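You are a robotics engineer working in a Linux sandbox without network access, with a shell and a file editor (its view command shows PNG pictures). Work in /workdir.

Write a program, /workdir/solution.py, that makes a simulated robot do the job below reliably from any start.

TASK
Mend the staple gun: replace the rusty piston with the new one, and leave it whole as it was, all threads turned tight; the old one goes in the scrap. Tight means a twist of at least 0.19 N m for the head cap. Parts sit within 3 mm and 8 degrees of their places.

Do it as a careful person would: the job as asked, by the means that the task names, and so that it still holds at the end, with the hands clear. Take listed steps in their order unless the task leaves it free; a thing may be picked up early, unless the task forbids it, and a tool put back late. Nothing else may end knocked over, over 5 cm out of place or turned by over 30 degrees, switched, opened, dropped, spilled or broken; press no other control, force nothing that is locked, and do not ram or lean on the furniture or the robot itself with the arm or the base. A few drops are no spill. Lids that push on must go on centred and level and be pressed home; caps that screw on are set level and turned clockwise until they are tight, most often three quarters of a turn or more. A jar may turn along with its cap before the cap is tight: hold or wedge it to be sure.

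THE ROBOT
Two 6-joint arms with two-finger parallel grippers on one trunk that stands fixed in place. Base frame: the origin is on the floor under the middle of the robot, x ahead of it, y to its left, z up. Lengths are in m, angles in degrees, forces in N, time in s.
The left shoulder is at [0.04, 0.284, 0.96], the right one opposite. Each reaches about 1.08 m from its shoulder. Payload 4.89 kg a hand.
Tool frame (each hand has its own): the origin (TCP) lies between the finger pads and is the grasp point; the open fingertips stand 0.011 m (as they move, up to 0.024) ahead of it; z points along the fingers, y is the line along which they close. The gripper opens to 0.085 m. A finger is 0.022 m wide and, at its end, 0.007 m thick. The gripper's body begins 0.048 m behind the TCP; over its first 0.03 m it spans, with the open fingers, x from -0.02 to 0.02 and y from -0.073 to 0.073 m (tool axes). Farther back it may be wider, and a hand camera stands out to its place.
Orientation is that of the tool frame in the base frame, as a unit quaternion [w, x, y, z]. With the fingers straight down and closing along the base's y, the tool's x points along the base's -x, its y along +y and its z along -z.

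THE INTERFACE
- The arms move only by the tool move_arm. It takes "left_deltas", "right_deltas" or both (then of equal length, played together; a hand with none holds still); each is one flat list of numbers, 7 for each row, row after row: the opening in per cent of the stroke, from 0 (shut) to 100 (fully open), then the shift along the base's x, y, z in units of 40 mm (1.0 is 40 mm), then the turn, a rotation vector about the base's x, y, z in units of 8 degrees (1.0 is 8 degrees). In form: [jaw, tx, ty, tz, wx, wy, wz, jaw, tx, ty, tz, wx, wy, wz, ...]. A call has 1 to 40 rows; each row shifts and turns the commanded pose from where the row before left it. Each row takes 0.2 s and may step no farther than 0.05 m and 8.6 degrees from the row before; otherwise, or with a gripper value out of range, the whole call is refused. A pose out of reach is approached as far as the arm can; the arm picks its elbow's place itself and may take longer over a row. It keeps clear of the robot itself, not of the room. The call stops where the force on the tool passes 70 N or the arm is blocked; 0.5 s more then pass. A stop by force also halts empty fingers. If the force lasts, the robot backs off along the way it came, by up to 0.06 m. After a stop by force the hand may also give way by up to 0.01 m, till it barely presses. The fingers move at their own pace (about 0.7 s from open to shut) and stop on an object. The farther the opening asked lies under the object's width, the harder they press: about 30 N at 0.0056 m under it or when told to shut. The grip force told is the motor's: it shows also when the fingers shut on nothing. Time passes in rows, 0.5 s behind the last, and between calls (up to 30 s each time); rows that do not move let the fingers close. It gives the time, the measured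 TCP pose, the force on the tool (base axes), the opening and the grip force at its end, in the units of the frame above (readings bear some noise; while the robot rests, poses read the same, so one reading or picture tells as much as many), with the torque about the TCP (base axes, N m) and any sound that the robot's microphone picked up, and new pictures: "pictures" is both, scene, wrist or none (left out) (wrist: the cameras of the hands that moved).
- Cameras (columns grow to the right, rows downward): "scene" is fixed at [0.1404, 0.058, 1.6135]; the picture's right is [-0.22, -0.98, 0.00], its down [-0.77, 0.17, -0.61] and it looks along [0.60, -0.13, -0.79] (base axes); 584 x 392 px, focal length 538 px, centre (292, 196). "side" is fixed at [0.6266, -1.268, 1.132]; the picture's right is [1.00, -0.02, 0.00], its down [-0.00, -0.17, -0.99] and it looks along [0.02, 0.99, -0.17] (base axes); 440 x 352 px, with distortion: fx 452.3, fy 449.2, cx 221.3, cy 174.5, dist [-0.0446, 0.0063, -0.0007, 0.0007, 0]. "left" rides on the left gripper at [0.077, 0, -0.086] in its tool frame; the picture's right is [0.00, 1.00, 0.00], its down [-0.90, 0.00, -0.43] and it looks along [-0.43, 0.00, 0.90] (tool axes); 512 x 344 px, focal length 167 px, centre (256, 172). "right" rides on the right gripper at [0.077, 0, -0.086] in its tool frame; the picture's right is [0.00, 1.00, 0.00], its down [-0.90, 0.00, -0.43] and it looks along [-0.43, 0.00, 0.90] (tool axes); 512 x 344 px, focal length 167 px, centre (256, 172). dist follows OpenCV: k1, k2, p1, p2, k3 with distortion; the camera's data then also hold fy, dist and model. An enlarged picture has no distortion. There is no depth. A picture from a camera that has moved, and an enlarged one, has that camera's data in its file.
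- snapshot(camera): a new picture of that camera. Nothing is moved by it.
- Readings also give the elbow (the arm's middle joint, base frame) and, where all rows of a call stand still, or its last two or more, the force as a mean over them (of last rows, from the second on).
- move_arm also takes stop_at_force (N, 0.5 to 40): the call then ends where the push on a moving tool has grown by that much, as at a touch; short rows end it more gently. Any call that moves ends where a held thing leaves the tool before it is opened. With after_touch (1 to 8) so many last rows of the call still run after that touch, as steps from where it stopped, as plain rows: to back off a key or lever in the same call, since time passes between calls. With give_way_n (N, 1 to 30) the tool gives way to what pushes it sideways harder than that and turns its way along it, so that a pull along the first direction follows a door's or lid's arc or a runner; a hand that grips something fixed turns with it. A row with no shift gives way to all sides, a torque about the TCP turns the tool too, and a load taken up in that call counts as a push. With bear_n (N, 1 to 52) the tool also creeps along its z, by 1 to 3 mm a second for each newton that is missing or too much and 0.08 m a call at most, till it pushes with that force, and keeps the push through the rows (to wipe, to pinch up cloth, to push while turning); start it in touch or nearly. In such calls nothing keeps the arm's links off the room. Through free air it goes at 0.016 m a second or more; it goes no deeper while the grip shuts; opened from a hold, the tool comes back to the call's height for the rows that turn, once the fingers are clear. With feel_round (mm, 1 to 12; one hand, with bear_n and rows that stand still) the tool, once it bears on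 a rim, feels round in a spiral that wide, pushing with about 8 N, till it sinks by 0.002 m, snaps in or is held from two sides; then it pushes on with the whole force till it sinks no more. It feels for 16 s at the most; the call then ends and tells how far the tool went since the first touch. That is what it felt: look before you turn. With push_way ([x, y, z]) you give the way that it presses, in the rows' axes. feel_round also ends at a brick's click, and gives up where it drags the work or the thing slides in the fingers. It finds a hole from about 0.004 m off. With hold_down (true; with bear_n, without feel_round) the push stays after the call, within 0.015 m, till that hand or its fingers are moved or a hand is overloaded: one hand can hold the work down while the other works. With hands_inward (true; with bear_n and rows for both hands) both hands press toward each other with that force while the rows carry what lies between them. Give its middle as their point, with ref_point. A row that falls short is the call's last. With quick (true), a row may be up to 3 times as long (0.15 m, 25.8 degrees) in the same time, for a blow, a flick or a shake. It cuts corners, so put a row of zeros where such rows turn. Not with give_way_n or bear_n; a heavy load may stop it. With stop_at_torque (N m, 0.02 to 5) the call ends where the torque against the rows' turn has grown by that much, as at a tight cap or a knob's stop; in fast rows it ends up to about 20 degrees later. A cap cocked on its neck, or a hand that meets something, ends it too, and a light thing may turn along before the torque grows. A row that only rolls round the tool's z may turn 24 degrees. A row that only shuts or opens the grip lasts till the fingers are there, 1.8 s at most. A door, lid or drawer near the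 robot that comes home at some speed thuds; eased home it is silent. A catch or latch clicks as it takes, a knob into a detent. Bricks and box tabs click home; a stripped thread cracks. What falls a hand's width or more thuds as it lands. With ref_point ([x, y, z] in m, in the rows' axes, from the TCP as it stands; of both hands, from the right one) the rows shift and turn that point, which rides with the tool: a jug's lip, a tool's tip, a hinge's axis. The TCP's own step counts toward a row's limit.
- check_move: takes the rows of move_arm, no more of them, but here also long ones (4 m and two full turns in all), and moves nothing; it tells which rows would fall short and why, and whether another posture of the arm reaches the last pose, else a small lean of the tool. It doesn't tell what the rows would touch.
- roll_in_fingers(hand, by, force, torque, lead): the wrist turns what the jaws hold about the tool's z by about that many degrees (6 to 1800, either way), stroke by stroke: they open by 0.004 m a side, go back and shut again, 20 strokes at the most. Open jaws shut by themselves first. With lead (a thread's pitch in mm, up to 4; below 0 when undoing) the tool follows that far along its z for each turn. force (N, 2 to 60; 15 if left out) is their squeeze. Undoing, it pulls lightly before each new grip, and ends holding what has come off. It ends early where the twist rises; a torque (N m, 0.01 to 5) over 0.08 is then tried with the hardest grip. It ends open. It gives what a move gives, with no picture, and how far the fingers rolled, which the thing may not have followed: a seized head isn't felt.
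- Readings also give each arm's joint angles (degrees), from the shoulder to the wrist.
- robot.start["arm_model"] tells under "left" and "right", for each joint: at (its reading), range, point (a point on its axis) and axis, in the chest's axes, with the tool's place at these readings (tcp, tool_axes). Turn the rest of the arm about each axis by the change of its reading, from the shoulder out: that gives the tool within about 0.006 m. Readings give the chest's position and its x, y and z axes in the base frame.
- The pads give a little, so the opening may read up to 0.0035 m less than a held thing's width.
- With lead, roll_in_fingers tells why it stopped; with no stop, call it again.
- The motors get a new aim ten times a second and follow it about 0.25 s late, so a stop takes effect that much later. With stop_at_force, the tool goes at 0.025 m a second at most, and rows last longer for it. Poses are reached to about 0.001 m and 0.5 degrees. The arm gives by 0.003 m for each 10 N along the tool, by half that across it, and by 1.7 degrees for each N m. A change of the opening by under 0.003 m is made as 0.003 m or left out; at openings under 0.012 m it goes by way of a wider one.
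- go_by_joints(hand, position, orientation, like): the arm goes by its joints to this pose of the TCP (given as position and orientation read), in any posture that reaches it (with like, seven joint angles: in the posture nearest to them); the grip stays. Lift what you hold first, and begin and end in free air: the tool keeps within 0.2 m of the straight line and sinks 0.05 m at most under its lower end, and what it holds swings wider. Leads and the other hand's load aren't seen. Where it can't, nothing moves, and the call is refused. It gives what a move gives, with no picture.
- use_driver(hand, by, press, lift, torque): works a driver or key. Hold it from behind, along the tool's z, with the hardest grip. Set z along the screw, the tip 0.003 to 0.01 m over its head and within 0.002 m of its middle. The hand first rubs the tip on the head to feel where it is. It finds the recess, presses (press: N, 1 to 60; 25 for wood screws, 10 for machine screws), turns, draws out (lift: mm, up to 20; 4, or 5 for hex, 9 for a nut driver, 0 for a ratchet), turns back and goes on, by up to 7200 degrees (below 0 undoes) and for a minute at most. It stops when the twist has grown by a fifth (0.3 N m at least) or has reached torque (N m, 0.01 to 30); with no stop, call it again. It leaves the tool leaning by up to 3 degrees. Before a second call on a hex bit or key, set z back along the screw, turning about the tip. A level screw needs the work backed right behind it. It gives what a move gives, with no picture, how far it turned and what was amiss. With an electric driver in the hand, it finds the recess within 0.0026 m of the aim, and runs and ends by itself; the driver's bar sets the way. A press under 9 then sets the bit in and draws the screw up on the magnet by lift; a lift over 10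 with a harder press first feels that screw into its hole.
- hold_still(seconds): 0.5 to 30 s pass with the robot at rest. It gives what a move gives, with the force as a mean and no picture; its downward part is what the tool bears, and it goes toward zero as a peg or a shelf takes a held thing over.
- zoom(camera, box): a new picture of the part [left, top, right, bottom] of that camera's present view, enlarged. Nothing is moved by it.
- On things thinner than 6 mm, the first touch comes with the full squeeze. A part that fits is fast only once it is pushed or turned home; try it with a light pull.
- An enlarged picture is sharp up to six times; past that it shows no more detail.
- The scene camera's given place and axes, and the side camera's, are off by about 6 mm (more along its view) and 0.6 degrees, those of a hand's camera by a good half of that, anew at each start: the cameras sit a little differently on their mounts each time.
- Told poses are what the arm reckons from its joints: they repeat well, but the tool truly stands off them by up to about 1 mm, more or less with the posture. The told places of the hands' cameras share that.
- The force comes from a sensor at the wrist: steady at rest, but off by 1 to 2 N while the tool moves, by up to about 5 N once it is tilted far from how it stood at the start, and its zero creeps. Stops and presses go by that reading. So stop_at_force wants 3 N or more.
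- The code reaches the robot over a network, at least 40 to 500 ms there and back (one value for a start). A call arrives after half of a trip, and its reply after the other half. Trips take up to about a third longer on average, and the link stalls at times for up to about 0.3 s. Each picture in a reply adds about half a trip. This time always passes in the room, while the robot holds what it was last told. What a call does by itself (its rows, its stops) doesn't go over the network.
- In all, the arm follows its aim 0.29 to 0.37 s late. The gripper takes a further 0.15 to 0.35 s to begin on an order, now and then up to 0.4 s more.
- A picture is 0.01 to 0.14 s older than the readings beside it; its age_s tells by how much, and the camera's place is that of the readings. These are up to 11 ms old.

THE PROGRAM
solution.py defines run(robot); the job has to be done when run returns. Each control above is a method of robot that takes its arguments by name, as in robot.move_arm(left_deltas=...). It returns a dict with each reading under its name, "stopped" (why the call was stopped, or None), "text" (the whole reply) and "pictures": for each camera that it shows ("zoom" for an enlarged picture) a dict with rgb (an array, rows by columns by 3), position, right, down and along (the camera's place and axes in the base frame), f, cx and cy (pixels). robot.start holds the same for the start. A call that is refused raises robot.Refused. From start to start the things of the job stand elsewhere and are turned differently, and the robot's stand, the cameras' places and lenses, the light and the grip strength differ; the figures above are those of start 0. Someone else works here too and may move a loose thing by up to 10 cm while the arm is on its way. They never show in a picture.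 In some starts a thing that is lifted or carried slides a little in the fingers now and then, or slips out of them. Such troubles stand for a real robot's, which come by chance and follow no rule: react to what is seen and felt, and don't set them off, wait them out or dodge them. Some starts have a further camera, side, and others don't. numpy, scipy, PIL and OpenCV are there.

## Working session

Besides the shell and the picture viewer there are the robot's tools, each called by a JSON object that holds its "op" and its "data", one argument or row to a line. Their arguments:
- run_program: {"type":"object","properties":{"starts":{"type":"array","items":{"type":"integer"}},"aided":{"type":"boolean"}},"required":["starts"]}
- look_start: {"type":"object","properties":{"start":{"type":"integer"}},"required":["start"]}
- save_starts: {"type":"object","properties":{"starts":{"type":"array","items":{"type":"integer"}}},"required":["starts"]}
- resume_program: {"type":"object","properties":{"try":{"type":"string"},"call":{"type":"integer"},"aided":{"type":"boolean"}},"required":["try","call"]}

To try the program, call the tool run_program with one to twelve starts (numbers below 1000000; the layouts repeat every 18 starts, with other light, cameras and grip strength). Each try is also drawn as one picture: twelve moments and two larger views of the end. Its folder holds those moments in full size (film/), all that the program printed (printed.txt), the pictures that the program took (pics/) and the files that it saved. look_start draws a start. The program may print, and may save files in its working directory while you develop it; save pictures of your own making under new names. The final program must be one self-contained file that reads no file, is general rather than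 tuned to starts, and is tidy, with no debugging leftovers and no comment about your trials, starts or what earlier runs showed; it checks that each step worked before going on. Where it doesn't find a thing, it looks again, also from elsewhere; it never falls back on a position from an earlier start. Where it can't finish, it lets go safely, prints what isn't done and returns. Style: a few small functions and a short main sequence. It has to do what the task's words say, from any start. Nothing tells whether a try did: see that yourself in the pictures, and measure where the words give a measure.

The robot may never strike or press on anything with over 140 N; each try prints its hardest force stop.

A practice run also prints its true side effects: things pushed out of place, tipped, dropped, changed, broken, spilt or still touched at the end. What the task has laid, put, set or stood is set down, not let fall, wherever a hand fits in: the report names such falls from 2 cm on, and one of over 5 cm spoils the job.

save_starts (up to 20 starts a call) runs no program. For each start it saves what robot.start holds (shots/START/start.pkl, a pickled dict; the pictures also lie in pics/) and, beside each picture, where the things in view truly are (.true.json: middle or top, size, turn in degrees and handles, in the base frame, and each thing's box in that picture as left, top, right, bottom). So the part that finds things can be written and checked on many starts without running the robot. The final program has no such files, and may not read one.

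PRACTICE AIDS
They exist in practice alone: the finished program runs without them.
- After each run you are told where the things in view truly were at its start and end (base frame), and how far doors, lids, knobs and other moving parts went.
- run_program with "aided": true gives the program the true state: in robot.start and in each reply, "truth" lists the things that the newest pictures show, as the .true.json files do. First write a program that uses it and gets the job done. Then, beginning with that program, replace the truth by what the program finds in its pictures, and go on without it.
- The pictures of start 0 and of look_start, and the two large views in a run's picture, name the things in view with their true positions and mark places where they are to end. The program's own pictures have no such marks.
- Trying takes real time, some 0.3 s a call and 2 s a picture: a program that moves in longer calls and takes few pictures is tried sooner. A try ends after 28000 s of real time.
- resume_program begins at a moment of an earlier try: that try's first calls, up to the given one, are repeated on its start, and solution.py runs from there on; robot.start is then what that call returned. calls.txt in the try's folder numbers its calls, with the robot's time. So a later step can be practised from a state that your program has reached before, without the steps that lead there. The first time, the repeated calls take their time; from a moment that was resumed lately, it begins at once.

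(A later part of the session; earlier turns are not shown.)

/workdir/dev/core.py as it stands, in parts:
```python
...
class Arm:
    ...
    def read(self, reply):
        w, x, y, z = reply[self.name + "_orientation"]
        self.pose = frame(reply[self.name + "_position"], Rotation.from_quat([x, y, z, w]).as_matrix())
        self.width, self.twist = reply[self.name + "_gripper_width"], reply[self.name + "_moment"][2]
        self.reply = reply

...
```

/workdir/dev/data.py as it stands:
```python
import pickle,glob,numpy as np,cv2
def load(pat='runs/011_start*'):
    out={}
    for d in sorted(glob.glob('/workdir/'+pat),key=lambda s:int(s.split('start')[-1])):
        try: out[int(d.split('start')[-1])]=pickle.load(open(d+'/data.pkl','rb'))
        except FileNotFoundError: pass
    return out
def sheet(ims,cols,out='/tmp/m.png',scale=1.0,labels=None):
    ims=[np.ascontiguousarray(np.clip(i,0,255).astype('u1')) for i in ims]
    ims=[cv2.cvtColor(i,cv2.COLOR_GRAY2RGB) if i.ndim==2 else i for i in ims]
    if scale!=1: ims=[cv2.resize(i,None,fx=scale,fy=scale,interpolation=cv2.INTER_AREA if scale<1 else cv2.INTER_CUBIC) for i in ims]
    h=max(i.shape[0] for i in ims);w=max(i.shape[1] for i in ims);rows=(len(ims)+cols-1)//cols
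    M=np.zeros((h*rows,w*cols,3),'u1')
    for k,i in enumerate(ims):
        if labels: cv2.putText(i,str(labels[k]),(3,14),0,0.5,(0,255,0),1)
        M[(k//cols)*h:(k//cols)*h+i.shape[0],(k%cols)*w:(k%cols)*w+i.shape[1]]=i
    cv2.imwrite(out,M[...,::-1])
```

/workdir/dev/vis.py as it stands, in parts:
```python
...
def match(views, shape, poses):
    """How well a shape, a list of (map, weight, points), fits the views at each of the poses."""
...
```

```bash
cd /workdir; cat > /tmp/slides.py <<'E'
import re,sys,glob,numpy as np
for d in sorted(glob.glob('/workdir/runs/'+sys.argv[1]),key=lambda s:int(s.split('start')[-1])):
    L=open(d+'/log.txt').read().split('\n');pend=[];prev={};out=[]
    for l in L:
        m=re.match(r'\s+truth (.*?) \[.*?\] (\S+) (\S+) \[(.*)\]',l)
        if m: pend.append((m[1],np.array(m[4].split(),float),float(m[3])));continue
        m=re.match(r'  (\d+) t\d+ .* w (\S+) g (\S+)',l)
        if m:
            if float(m[3])>10 and float(m[2])>0.001:
                for n,r,t in pend:
                    if n in prev and np.linalg.norm(r-prev[n])>2.2 and n!='valve spring': out.append(f'{m[1]}:{n} {np.round(r-prev[n],1)} t{t:.0f}')
                    prev[n]=r
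            else: prev={}
            pend=[]
    print(d.split('/')[-1],*out[:7],sep=' | ')
E
python3 /tmp/slides.py '01[389]*'
```

```text
013_start0
018_start1 | 83:rusty piston [ 2.1 -0.1 -1.9] t87
019_start2
019_start3
019_start4
019_start5
018_start5
019_start6
019_start7
019_start8
019_start9 | 86:rusty piston [ 6.2  0.1 -6. ] t85
019_start10
019_start13
019_start15
019_start17 | 37:new piston [-2.  -1.1 -0.7] t82
```

View /workdir/runs/019_start6/film.png

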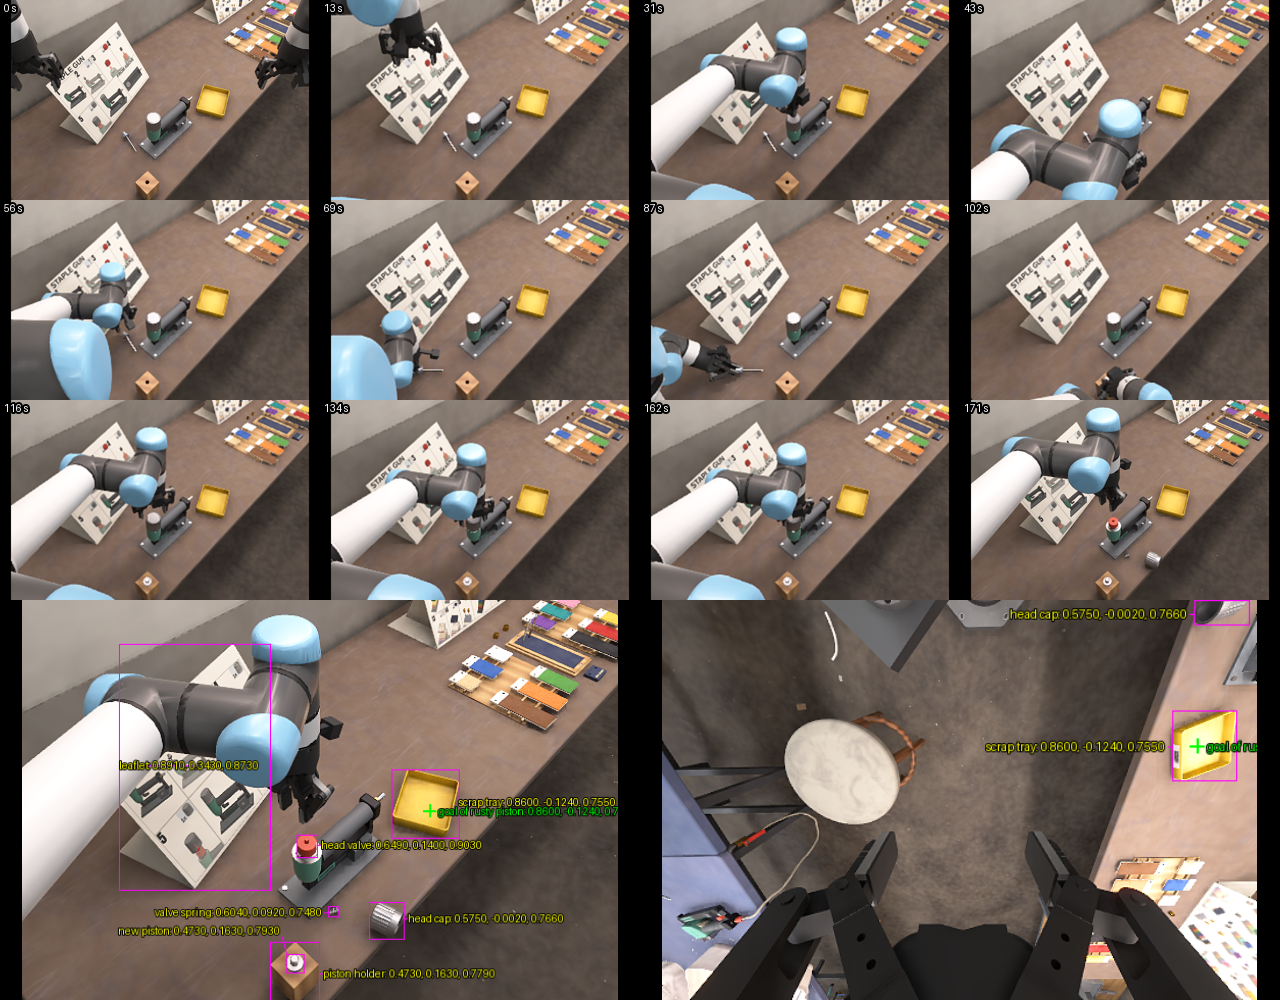

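```bash
cd /workdir; grep -B7 -A3 "^  86 " runs/019_start9/log.txt | cut -c1-150; grep -B7 -A3 "^  37 " runs/019_start17/log.txt | cut -c1-150; grep -h heard runs/01[389]*/log.txt | sed 's/.*heard/heard/' | cut -c1-40| sort | uniq -c
```

```text
  84 t182 r n2 j0 [ 0.4491 -0.4016  0.9159] F [-2.   3.   0.1] Mz 0.04 w 0.014 g 24.4
     truth rusty piston [0.474, -0.779, 0.761] -131.0 73 [31.9 -0.3 54.9]
     truth brown swatch [0.423, -1.18, 0.756] -90.0 0 
     truth beige swatch [0.598, -1.18, 0.756] -90.0 0 
     truth ribbed board [0.511, -1.268, 0.747] -90.0 0 
  85 t188 r n23 j0 [ 0.5    -0.8303  0.7878] F [ 0.4 -1.9  1.2] Mz -0.03 w 0.0137 g 24.0
     truth rusty piston [0.473, -0.778, 0.755] -146.0 85 [38.1 -0.2 48.9]
  86 t192 r n21 j0 stop_at_force=4.0 [ 0.4998 -0.8308  0.7734] F [ 0.3 -2.2  0.2] Mz -0.02 w 0.0137 g 23.9 stopped in row 18 (right hand): touch
#86 down rusty piston [ 0.486  -0.8034  0.7579] -0.0002
     truth rusty piston [0.473, -0.778, 0.754] -142.0 82 [37.6 -0.2 49.8]
  87 t194 r n2 j35 [ 0.4998 -0.8308  0.7736] F [ 0.4 -2.3  0.5] Mz -0.02 w 0.03 g 0.0
  32 t55 r n8 j35 [ 0.3366 -0.2873  0.7997] F [-0.5  0.   0.3] Mz 0.01 w 0.03 g 0.0
#33 pre new piston [ 0.304  -0.3052  0.754 ] 0.8531
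  34 t56 r n1 j35 [ 0.3381 -0.2878  0.7946] F [-0.4  0.   0.2] Mz 0.02 w 0.03 g 0.0
  35 t59 r n8 j35 stop_at_force=6 [ 0.3384 -0.2879  0.7652] F [-0.2  0.2 -0.4] Mz 0.0 w 0.03 g 0.0
     truth new piston [0.332, -0.292, 0.75] -62.0 83 [-7.5  0.6 15.1]
  36 t61 r n2 j0 [ 0.3383 -0.2879  0.7651] F [-0.3 -0.1 -0.3] Mz 0.01 w 0.002 g 25.8
     truth new piston [0.409, -0.151, 0.766] 105.0 82 [-9.5 -0.5 14.4]
  37 t67 r n24 j0 [ 0.3996 -0.153   0.7804] F [-0.3  0.2 -0.4] Mz -0.01 w 0.002 g 25.4
     truth new piston [0.409, -0.151, 0.751] 105.0 82 [-9.4 -0.3 14.7]
  38 t71 r n22 j0 stop_at_force=4.0 [ 0.3998 -0.1531  0.7657] F [-0.3  0.3  0.8] Mz 0.01 w 0.002 g 25.9 stopped in row 18 (right hand): touch
#38 down new piston [ 0.4373 -0.1432  0.755 ] 0.0010
      1 heard: thud, thud stopped in row 5 (left
```

```bash
cd /workdir && cat dev/core.py
```

```text
"""Mend the staple gun: swap its rusty piston for the new one and close it again.

The arm nearer to the gun calibrates its hand camera on the head cap and measures everything
with it. Things are found by fitting small point models to colour and edge maps. Lengths are in
metres and angles in degrees; a pose is a 4 x 4 matrix in the base frame.
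"""
from collections import namedtuple

import cv2
import numpy as np
from scipy import ndimage, optimize
from scipy.spatial.transform import Rotation

X, Y, UP = np.eye(3)
TABLE = 0.74
STROKE, FINGERTIP = 0.085, 0.0235
UPPER_ARM, FOREARM, WRIST_OFFSET, WRIST_LINK, TOOL = 0.425, 0.392, 0.134, 0.100, 0.242
NOTHING = np.zeros((0, 4))


class Trouble(Exception):
    """A step did not work."""


# ---------------------------------------------------------------- geometry

def unit(v):
    return v / np.linalg.norm(v, axis=-1, keepdims=True)


def heading(degrees):
    a = np.radians(degrees)
    return np.stack([np.cos(a), np.sin(a), np.zeros_like(a)], -1)


def turn(axis, degrees):
    return Rotation.from_rotvec(np.multiply.outer(degrees, axis), degrees=True).as_matrix()


def frame(origin, axes=np.eye(3)):
    origin, axes = np.asarray(origin, float), np.asarray(axes, float)
    pose = np.zeros(np.broadcast_shapes(origin.shape[:-1], axes.shape[:-2]) + (4, 4))
    pose[..., :3, :3], pose[..., :3, 3], pose[..., 3, 3] = axes, origin, 1
    return pose


def place(pose):
    return pose[..., :3, 3]


def shifted(pose, shift):
    return frame(place(pose) + shift, pose[..., :3, :3])


def swivelled(pose, degrees):
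    """The pose turned about the vertical through its own origin."""
    return frame(place(pose), turn(UP, degrees) @ pose[..., :3, :3])


def apart(a, b):
    return np.linalg.norm(place(a) - place(b), axis=-1)


def carry(poses, points):
    return points @ np.swapaxes(poses[..., :3, :3], -1, -2) + place(poses)[..., None, :]


def lattice(*ticks):
    return np.stack(np.meshgrid(*ticks, indexing="ij"), -1).reshape(-1, len(ticks)).astype(float)


def ticks(half, step):
    return np.arange(-round(half / step), round(half / step) + 1) * step if half else [0.0]


def square(half, step):
    return lattice(ticks(half, step), ticks(half, step), 0)


def circle(radius, z, count=12):
    return radius * heading(np.arange(count) * 360 / count) + z * UP


DOWNWARD = turn(X, 180)
ALL_ROUND = np.arange(0, 360, 15)


# ---------------------------------------------------------------- an arm

class Arm:
    """One arm. A pose's spin is the angle of the last joint, which cannot pass 175 degrees."""

    def __init__(self, robot, name):
        self.robot, self.name = robot, name
        self.side = 1 if name == "right" else -1
        self.base = np.add(robot.start["chest position"], robot.start["arm_model"][name]["point"][0])
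        self.read(robot.start)
        self.aim, self.jaw, self.load = self.pose, STROKE, NOTHING

    def read(self, reply):
        w, x, y, z = reply[self.name + "_orientation"]
        self.pose = frame(reply[self.name + "_position"], Rotation.from_quat([x, y, z, w]).as_matrix())
        self.width, self.twist = reply[self.name + "_gripper_width"], reply[self.name + "_moment"][2]
        self.reply = reply

    def wrist(self, point, along):
        """The wrist's centre, the normal of the arm's plane and the direction of the wrist's link."""
        centre = point - TOOL * along - self.base
        radius = np.maximum(np.hypot(centre[..., 0], centre[..., 1]), WRIST_OFFSET)
        swing = np.arctan2(centre[..., 1], centre[..., 0]) - self.side * np.arcsin(WRIST_OFFSET / radius)
        across = heading(np.degrees(swing) + 90)
        return centre + self.base, across, unit(np.cross(along, across))

    def pose_at(self, point, spin=0.0, along=-UP):
        point, along = np.broadcast_arrays(np.asarray(point, float), along)
        link = self.wrist(point, along)[2]
        a = np.radians(spin)[..., None]
        x = -link * np.cos(a) - np.cross(along, link) * np.sin(a)
        return frame(point, np.stack([x, np.cross(along, x), np.broadcast_to(along, x.shape)], -1))

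    def spin(self, pose):
        link = self.wrist(place(pose), pose[..., :3, 2])[2]
        return np.degrees(np.arctan2((link * pose[..., :3, 1]).sum(-1), -(link * pose[..., :3, 0]).sum(-1)))

    def line(self, start, end, step=0.04, roll=20.0):
        """Poses on a straight way, with the spin kept inside its range."""
        spins = self.spin(start), self.spin(end)
        lean = np.degrees(np.arccos(np.clip(start[:3, 2] @ end[:3, 2], -1, 1)))
        angle = roll if lean < 0.01 and apart(start, end) < 0.002 else min(roll, 8.0)
        count = 1 + int(max(apart(start, end) / step, (lean + abs(spins[1] - spins[0])) / angle))
        while True:
            weights = np.linspace([1, 0], [0, 1], count + 1)
            poses = self.pose_at(weights @ [place(start), place(end)], weights @ spins,
                                 unit(weights @ [start[:3, 2], end[:3, 2]]))
            if np.linalg.norm(turns_between(poses), axis=1).max() <= angle:
                return poses[1:]
            count += 1

    def follow(self, poses, **options):
        """Go through the poses; False if the call was stopped on the way."""
        for first in range(0, len(poses), 40):
            path = np.concatenate([[self.aim], poses[first:first + 40]])
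            rows = np.c_[np.full(len(path) - 1, 100 * self.jaw / STROKE), np.diff(place(path), axis=0) / 0.04,
                         turns_between(path) / 8]
            self.read(self.robot.move_arm(**{self.name + "_deltas": rows.ravel().tolist()}, **options))
            self.aim = self.pose if self.reply["stopped"] else path[-1]
            if self.reply["stopped"]:
                return False
        return True

    def glide(self, *poses):
        """Go through free air, and trim off what the arm's aim has drifted."""
        corners = [self.aim, *poses]
        if not self.follow(np.concatenate([self.line(a, b) for a, b in zip(corners, poses)])):
            raise Trouble(f"the {self.name} arm was stopped: {self.reply['stopped']}")
        if apart(self.aim, self.pose) > 0.002:
            self.aim = self.pose
            self.follow(self.line(self.aim, poses[-1]))
        if apart(self.pose, poses[-1]) > 0.005:
            self.aim = self.pose
            raise Trouble(f"the {self.name} arm fell short")
        self.aim = shifted(self.aim, 0.4 * (place(self.pose) - place(self.aim)))

    def touches(self, pose, step=0.0015, force=4.0):
        """Feel the way to the pose; True if something was met first."""
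        way = unit(place(pose) - place(self.aim))
        if self.follow(self.line(self.aim, pose, step), stop_at_force=force):
            return False
        self.aim = shifted(pose, way * (way @ (place(self.pose) - place(pose))))
        return True

    def set_jaw(self, opening):
        if opening != self.jaw:
            self.jaw = opening
            self.follow(np.array([self.aim] * 2))


def turns_between(poses):
    axes = poses[:, :3, :3]
    return Rotation.from_matrix(axes[1:] @ axes[:-1].transpose(0, 2, 1)).as_rotvec(degrees=True)


# ---------------------------------------------------------------- keeping clear

# Boxes, as lowest and highest corner, round each thing in its own frame.
SOLIDS = {
    "gun": [((-0.04, -0.044, 0), (0.187, 0.044, 0.012)), ((-0.028, -0.028, 0), (0.215, 0.028, 0.135)),
            ((-0.022, -0.022, 0), (0.022, 0.022, 0.144))],
    "leaflet": [((-0.215, 0.507 * z - 0.07, z), (0.215, 0.13, z + 0.034)) for z in np.arange(8) * 0.034],
    "tray": [((x - dx, y - dy, 0), (x + dx, y + dy, 0.03)) for x, y, dx, dy in
             ((-0.074, 0, 0.004, 0.06), (0.074, 0, 0.004, 0.06), (0, -0.059, 0.075, 0.004), (0, 0.059, 0.075, 0.004))],
    "holder": [((-0.029, -0.029, 0), (0.029, 0.029, 0.078))],
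    "cap": [((-0.026, -0.026, 0), (0.026, 0.026, 0.05))],
    "valve": [((-0.017, -0.017, -0.016), (0.017, 0.017, 0.02))],
    "new piston": [((-0.014, -0.014, -0.02), (0.014, 0.014, 0.004)), ((-0.004, -0.004, 0), (0.004, 0.004, 0.078))],
}
SOLIDS["rusty piston"] = SOLIDS["new piston"]
HAND = np.array([[0, 0, -0.068, 0.02], [0, 0, -0.11, 0.04], [0, 0, -0.15, 0.042], [0, 0, -0.19, 0.045],
                 [0, 0, -TOOL, 0.06], [0.081, 0, -0.1, 0.025], [0.05, 0, -0.11, 0.025], [-0.044, 0, -0.1, 0.025]])


def hand_balls(opening):
    """Rows of x, y, z and radius that cover the hand in its own frame."""
    tip = np.interp(opening, [0.03, 0.051, STROKE], [FINGERTIP, 0.021, 0.011])
    behind = np.array([0, 0.012, 0.024, 0.035, 0.045, 0.058, 0.07, 0.085, 0.1])
    outer = np.interp(behind, [0, 0.015, 0.035, 0.045, 0.085], [*np.add(opening / 2, [0.007, 0.013, 0.016, 0.03]), 0.07])
    fingers = np.c_[np.interp(behind, [0.035, 0.08], [0.011, 0.02]), outer, tip - behind, 0 * behind]
    return np.concatenate([HAND, *(fingers * signs for signs in lattice([-1, 0, 1], [-1, 1], 1, 1))])


def gaps(points, things):
    """Distances of the points from the nearest of the things."""
    least = np.full(points.shape[:-1], np.inf)
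    for name, pose in things.items():
        local = (points - place(pose)) @ pose[:3, :3]
        for low, high in SOLIDS[name]:
            beyond = local - np.clip(local, low, high)
            least = np.minimum(least, np.einsum("...i,...i", beyond, beyond))
    return np.sqrt(least)


def room(arm, poses, things, opening, load=NOTHING):
    """How much room the arm has at each pose: to the things, the table and the ends of its reach."""
    balls = np.r_[hand_balls(opening), load]
    centre, across, link = arm.wrist(place(poses), poses[..., :3, 2])
    knuckle = centre - WRIST_LINK * link
    forearm = knuckle - arm.side * WRIST_OFFSET * across
    points = np.concatenate([carry(poses, balls[:, :3]), np.stack([knuckle, (knuckle + forearm) / 2, forearm], -2)], -2)
    radii = np.r_[balls[:, 3], [0.06] * 3]
    over_table = np.where(radii > 0, points[..., 2] - TABLE, np.inf)
    free = (np.minimum(gaps(points, things), over_table) - radii).min(-1)
    reach = np.linalg.norm(forearm - arm.base, axis=-1)
    return np.min([free, UPPER_ARM + FOREARM - 0.01 - reach, reach - 0.15, (172 - abs(arm.spin(poses))) / 200], 0)


def headroom(arm, poses, things, opening):
    """The room at each pose and on the way straight down to it."""
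    return np.min([room(arm, shifted(poses, height * UP), things, opening) for height in (0, 0.03, 0.06, 0.1)], 0)


def travel(arm, goal, things):
    """Rise, cross as low as is clear, and come straight down to the goal."""
    rises = lattice(*[np.r_[0:0.12:0.015, 0.12:0.42:0.04]] * 2)
    for lift, drop in rises[np.argsort(rises.sum(1), kind="stable")]:
        ends = np.array([shifted(arm.aim, lift * UP), shifted(goal, drop * UP)])
        if room(arm, ends, things, arm.jaw, arm.load).min() > 0.01:
            if room(arm, arm.line(*ends, 0.015, 8.0), things, arm.jaw, arm.load).min() > 0.01:
                return arm.glide(*ends, goal)
    raise Trouble(f"there is no clear way for the {arm.name} arm")
```

```bash
cd /workdir && cat dev/vis.py && cat dev/dbg.py && cat dev/off.py && cat mk
```

```text
# ---------------------------------------------------------------- seeing

# Ranges of log red/green, log green/blue and log brightness, all against the table's.
COLOURS = {
    "table": ((-0.005, 0.04), (-0.03, 0.03), (-0.1, 0.3)),
    "grey": ((-0.22, -0.14), (-0.17, -0.1), (-0.7, 9)),
    "paper": ((-0.17, -0.1), (-0.09, -0.02), (0.3, 9)),
    "yellow": ((-0.15, 0.12), (0.45, 9), (-0.3, 9)),
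    "wood": ((-0.02, 0.2), (0.15, 0.35), (0.1, 9)),
    "green": ((-9, -0.36), (-0.08, 0.1), (-1.0, 9)),
    "blue": ((-9, -0.3), (-9, -0.28), (-1.2, 9)),
    "red": ((0.4, 9), (-0.1, 0.25), (-1.2, 9)),
    "rust": ((0.3, 0.7), (0.3, 0.7), (-1.6, 0.6)),
    "dark": ((-9, 9), (-9, 9), (-9, -0.6)),
}
USUAL_TINT = (0.19, 0.11)
CAMERA = frame([0.077, 0, -0.086], np.array([[0, 1, 0], [-0.903, 0, -0.43], [-0.43, 0, 0.903]]).T)
FOCAL, HALF_PICTURE = 166.8, np.array([256, 172])


class View:
    """A picture, its camera, and maps of how well each pixel fits a colour or an edge."""

    def __init__(self, picture, mount=np.zeros(6), tint=USUAL_TINT):
        self.focal, self.centre = picture["f"], np.array([picture["cx"], picture["cy"]])
        self.told = frame(picture["position"], np.stack([picture[k] for k in ("right", "down", "along")], 1))
        self.log = np.log(cv2.GaussianBlur(picture["rgb"].astype(np.float32), (0, 0), 0.8) + 8)
        self.adjust(mount, tint)

    def adjust(self, mount, tint):
        self.camera = self.told @ mounting(mount)
        chroma = self.log[..., :2] - self.log[..., 1:] - np.float32(tint)
        on_table = self.log[..., 1][np.linalg.norm(chroma, axis=2) < 0.04]
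        self.light = self.log[..., 1] - np.float32(np.median(on_table) if on_table.size > 2000 else 4.7)
        self.colour, self.maps = np.dstack([chroma, self.light]), {}

    def map(self, kind):
        if kind not in self.maps:
            if kind == "edge":
                slopes = [ndimage.gaussian_filter(self.log, (1.5, 1.5, 0), order) for order in ((1, 0, 0), (0, 1, 0))]
                slope = np.hypot(*slopes).mean(2)
                self.maps[kind] = slope / (slope + 0.02)
            elif kind == "ridge":
                self.maps[kind] = np.tanh(3 * (self.light - cv2.GaussianBlur(self.light, (0, 0), 6)))
            else:
                miss = self.colour - np.clip(self.colour, *np.float32(COLOURS[kind]).T)
                self.maps[kind] = np.exp(-((miss / np.float32([0.05, 0.05, 0.12])) ** 2).sum(2) / 2)
        return self.maps[kind]

    def project(self, points):
        local = (points - place(self.camera)) @ self.camera[:3, :3]
        return self.centre - 0.5 + self.focal * local[..., :2] / np.maximum(local[..., 2:], 1e-3)

    def sample(self, image, points):
        """The image's values where the points appear; zero outside the picture."""
        pixels = self.project(points).reshape(-1, 2).astype(np.float32)
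        padded = np.pad(pixels, ((0, -len(pixels) % 2048), (0, 0))).reshape(-1, 2048, 2)
        values = cv2.remap(image, padded, None, cv2.INTER_LINEAR).reshape(-1, *image.shape[2:])
        return values[:len(pixels)].reshape(points.shape[:-1] + image.shape[2:])


def mounting(mount):
    return frame(mount[:3], Rotation.from_rotvec(mount[3:]).as_matrix())


def match(views, shape, poses):
    """How well a shape, a list of (map, weight, points), fits the views at each of the poses."""
    total = 0.0
    for kind, weight, points in shape:
        points = carry(poses, points)
        total = total + weight * np.mean([view.sample(view.map(kind), points).mean(-1) for view in views], 0)
    return total


def refine(views, shape, pose, spans, steps, axes=np.eye(3)):
    """The best-fitting pose within the spans of shift and turn about the axes, and its score."""
    steps = np.where(spans, steps, 0.0)
    moves = lattice(*map(ticks, spans, steps))
    for _ in range(12):
        turns = Rotation.from_rotvec(moves[:, 3:] @ axes.T, degrees=True).as_matrix()
        tries = frame(place(pose) + moves[:, :3] @ axes.T, turns @ pose[:3, :3])
        scores = match(views, shape, tries)
        pose, steps = tries[scores.argmax()], steps * 0.7
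        moves = lattice(*map(ticks, steps, steps))
    return pose, scores.max()


def candidates(views, shape, centre, half, step, headings=(0.0,)):
    """Poses of the shape on the level round the centre, with their scores, best first."""
    spots = shifted(centre, square(half, step))
    spots = spots[np.argsort(-match(views, shape[:1], spots))[:600]]
    tries = swivelled(spots[:, None], np.array(headings)).reshape(-1, 4, 4)
    scores, swing = match(views, shape, tries), headings[-1] / len(headings)
    found = []
    while len(found) < 4 and len(tries):
        best = tries[scores.argmax()]
        found.append(refine(views, shape, best, [step, step, 0, 0, 0, swing], [step / 2] * 5 + [swing / 2]))
        others = apart(tries, best) > max(0.02, 4 * step)
        tries, scores = tries[others], scores[others]
    return sorted(found, key=lambda pair: -pair[1])


def outline(half_x, half_y, z, middle=0.0, count=7):
    along = np.linspace(-0.85, 0.85, count)
    return np.r_[lattice(along, [-1, 1], 0), lattice([-1, 1], along, 0)] * [half_x, half_y, 0] + [middle, 0, z]


def arc(radius, *heights, count=13):
    """The side of a round thing that faces along its x axis."""
    return np.concatenate([radius * heading(np.linspace(-70, 70, count)) + z * UP for z in heights])


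def sheet_points(across, up):
    """Points of the leaflet's leaning face; its origin lies on the table under the face's middle."""
    return lattice(across, up) @ np.array([[1, 0, 0], [0, 0.452, 0.892]]) - [0, 0.067, 0]


# The gun's origin lies on the table under its head, with x along the handle. The origins of the
# cap and valve lie on their top faces, a piston's in its disc, and their z axes point down.
GUN = [("green", 0.6, np.r_[circle(0.018, 0.08, 6), circle(0.018, 0.11, 6)]),
       ("green", -0.6, circle(0.06, 0.1)),
       ("grey", 0.25, circle(0.015, 0.192, 6)),
       ("grey", 0.25, lattice(np.linspace(0.05, 0.15, 5), [-0.012, 0.012], 0.115)),
       ("grey", 0.3, outline(0.109, 0.039, 0.008, 0.0735)),
       ("grey", -0.3, outline(0.119, 0.049, 0.004, 0.0735))]
TRAY = [("yellow", 0.3, outline(0.05, 0.035, 0.006, count=3)),
        ("yellow", 0.7, outline(0.071, 0.056, 0.027)),
        ("yellow", -0.7, outline(0.08, 0.065, 0.03))]
HOLDER = [("wood", 0.4, circle(0.016, 0.078, 8)),
          ("wood", 0.4, outline(0.025, 0.025, 0.078, count=4)),
          ("wood", -0.5, outline(0.032, 0.032, 0.078, count=4)),
          ("dark", 0.3, circle(0.002, 0.078, 4))]
HOLE = [("dark", 0.5, circle(0.005, 0.078, 24)),
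        ("wood", 0.2, circle(0.008, 0.078, 24)),
        ("edge", 0.3, circle(0.0065, 0.078, 48))]
LEAFLET = [("paper", 0.3, sheet_points(np.linspace(-0.04, 0.04, 5), np.linspace(0.11, 0.19, 5))),
           ("paper", 0.4, sheet_points(np.linspace(-0.2, 0.2, 15), [0.007, 0.025])),
           ("paper", -0.4, sheet_points(np.linspace(-0.2, 0.2, 15), [-0.009])),
           ("paper", 0.3, sheet_points([-0.203, 0.203], np.linspace(0.02, 0.28, 8))),
           ("paper", -0.3, sheet_points([-0.22, 0.22], np.linspace(0.02, 0.28, 8)))]
CAP = [("edge", 0.6, circle(0.020, 0.0, 60)), ("edge", 0.4, circle(0.02454, 0.0021, 60))]
PISTON = [("blue", 0.6, arc(0.0135, -0.0006, 0.0006)),
          ("ridge", 0.3, lattice(0.003, 0, np.linspace(0.012, 0.074, 16))),
          ("grey", 0.1, arc(0.007, -0.01, -0.016, count=3))]
UPRIGHT = [("blue", 0.5, arc(0.0137, 0.0)),
           ("edge", 0.3, circle(0.0056, -0.02, 24)),
           ("edge", 0.2, arc(0.013, -0.004))]
VALVE = [("red", 0.3, arc(0.016, 0.003, 0.01, 0.018)),
         ("red", -0.3, arc(0.0185, 0.02)),
         ("edge", 0.4, arc(0.0168, 0.02, count=25)),
         ("edge", 0.3, circle(0.0166, 0.0, 36))]


# ---- development wrapper
import pickle, time, traceback
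_notes = []
_state = {"n": 0, "truth": {}}
_log = open("log.txt", "w")
np.set_printoptions(suppress=True, precision=4, linewidth=200)


def note(tag, pose, score=0, view=None):
    print(f"#{_state['n']} {tag} {place(pose)} {score:.4f}", file=_log, flush=True)
    if view is not None:
        _notes.append(dict(tag=tag, pose=pose, picture=_state["picture"], tool=_state["bench"].arm.pose, mount=_state["bench"].mount,
                           tint=_state["bench"].tint, things=dict(_state["bench"].things), truth=dict(_state["truth"]), n=_state["n"]))


class Proxy:
    def __init__(self, robot):
        self._robot, self.start, self.Refused = robot, robot.start, robot.Refused

    def __getattr__(self, name):
        def call(**k):
            r = getattr(self._robot, name)(**k)
            _state["n"] += 1
            if "zoom" in r.get("pictures", {}):
                _state["picture"] = r["pictures"]["zoom"]
            for t in r.get("truth", []) or []:
                old = _state["truth"].get(t["name"])
                _state["truth"][t["name"]] = t
                if old != {**t, "box": (old or {}).get("box")} and "centre" in t and (not old or old["centre"] != t["centre"]):
                    a = min(("left", "right"), key=lambda a: np.linalg.norm(np.subtract(r.get(a + "_position", [9, 9, 9]), t["centre"])))
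                    rel = ""
                    if a + "_position" in r and np.linalg.norm(np.subtract(r[a + "_position"], t["centre"])) < 0.09:
                        w, x, y, z = r[a + "_orientation"]
                        rel = np.round(Rotation.from_quat([x, y, z, w]).inv().apply(np.subtract(t["centre"], r[a + "_position"])) * 1000, 1)
                    print("     truth", t["name"], t["centre"], t["yaw"], t["tilt"], rel, file=_log)
            if name == "move_arm":
                a = "left" if "left_deltas" in k else "right"
                extra = [l.replace("the force on the tool changed by as much as was asked; the commanded pose now lies on the row's line, as far along as the tool got", "touch") for l in r["text"].split("\n") if not l.startswith(("left", "right", "time", "chest"))]
                rows = k[a + "_deltas"]
                print(f"  {_state['n']} t{r['time']:.0f} {a[0]} n{len(rows) // 7} j{rows[0]:.0f}", *(f"{x}={v}" for x, v in k.items() if "deltas" not in x),
                      np.array(r[a + "_position"]), "F", np.array(r[a + "_wrist_force"]), "Mz", r[a + "_moment"][2], "w", r[a + "_gripper_width"],
                      "g", r[a + "_grasp_force"], *extra, file=_log, flush=True)
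            return r
        return call


_run, _init = run, Bench.__init__


def _keep(self, robot):
    _init(self, robot)
    _state["bench"] = self


Bench.__init__ = _keep


def run(robot):
    t = time.process_time()
    try:
        _run(Proxy(robot))
    except Exception:
        print(traceback.format_exc(), file=_log, flush=True); print('CRASH', traceback.format_exc().splitlines()[-1][:150])
    print("calls", _state["n"], "cpu %.0f" % (time.process_time() - t))
    pickle.dump(_notes, open("notes.pkl", "wb"))
import sys,time; sys.path.insert(0,'/workdir/dev')
from data import *
exec(open('/workdir/dev/core.py').read()); exec(open('/workdir/dev/vis.py').read())
np.set_printoptions(suppress=True,precision=3,linewidth=160)
def draw(view,pts,col=(255,0,255),im=None,r=1):
    im=(np.exp(view.log)-8).clip(0,255).astype('u1').copy() if im is None else im
    for u,v in view.project(np.asarray(pts).reshape(-1,3)):
        if abs(u)<5000 and abs(v)<5000: cv2.circle(im,(int(round(u*16)),int(round(v*16))),int(r*16),col,-1,cv2.LINE_AA,4)
    return im
def notes(*runs,tag=None):
    out=[]
    for r in runs:
        for d in sorted(glob.glob(f'/workdir/runs/{r}'),key=lambda s:(s.split('_start')[0],int(s.split('start')[-1]))):
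            try: N=pickle.load(open(d+'/notes.pkl','rb'))
            except Exception: continue
            for n in N:
                if tag is None or n['tag'] in tag: n['run']=d.split('/')[-1].replace('_start',':');n['view']=View(n['picture'],n['mount'],n['tint']);out.append(n)
    return out
def crop(view,im,pt,h=100,k=2):
    u,v=view.project(np.asarray(pt)[None])[0]
    return cv2.warpAffine(im,np.array([[k,0,k*(h-u)],[0,k,k*(h-v)]],float),(2*h*k,2*h*k),flags=cv2.INTER_CUBIC)
#!/bin/sh
cd /workdir; cat dev/core.py dev/vis.py dev/job.py dev/dbg.py > solution.py; python3 -m pyflakes solution.py 2>/dev/null; python3 -c "import ast;ast.parse(open('solution.py').read())"
```

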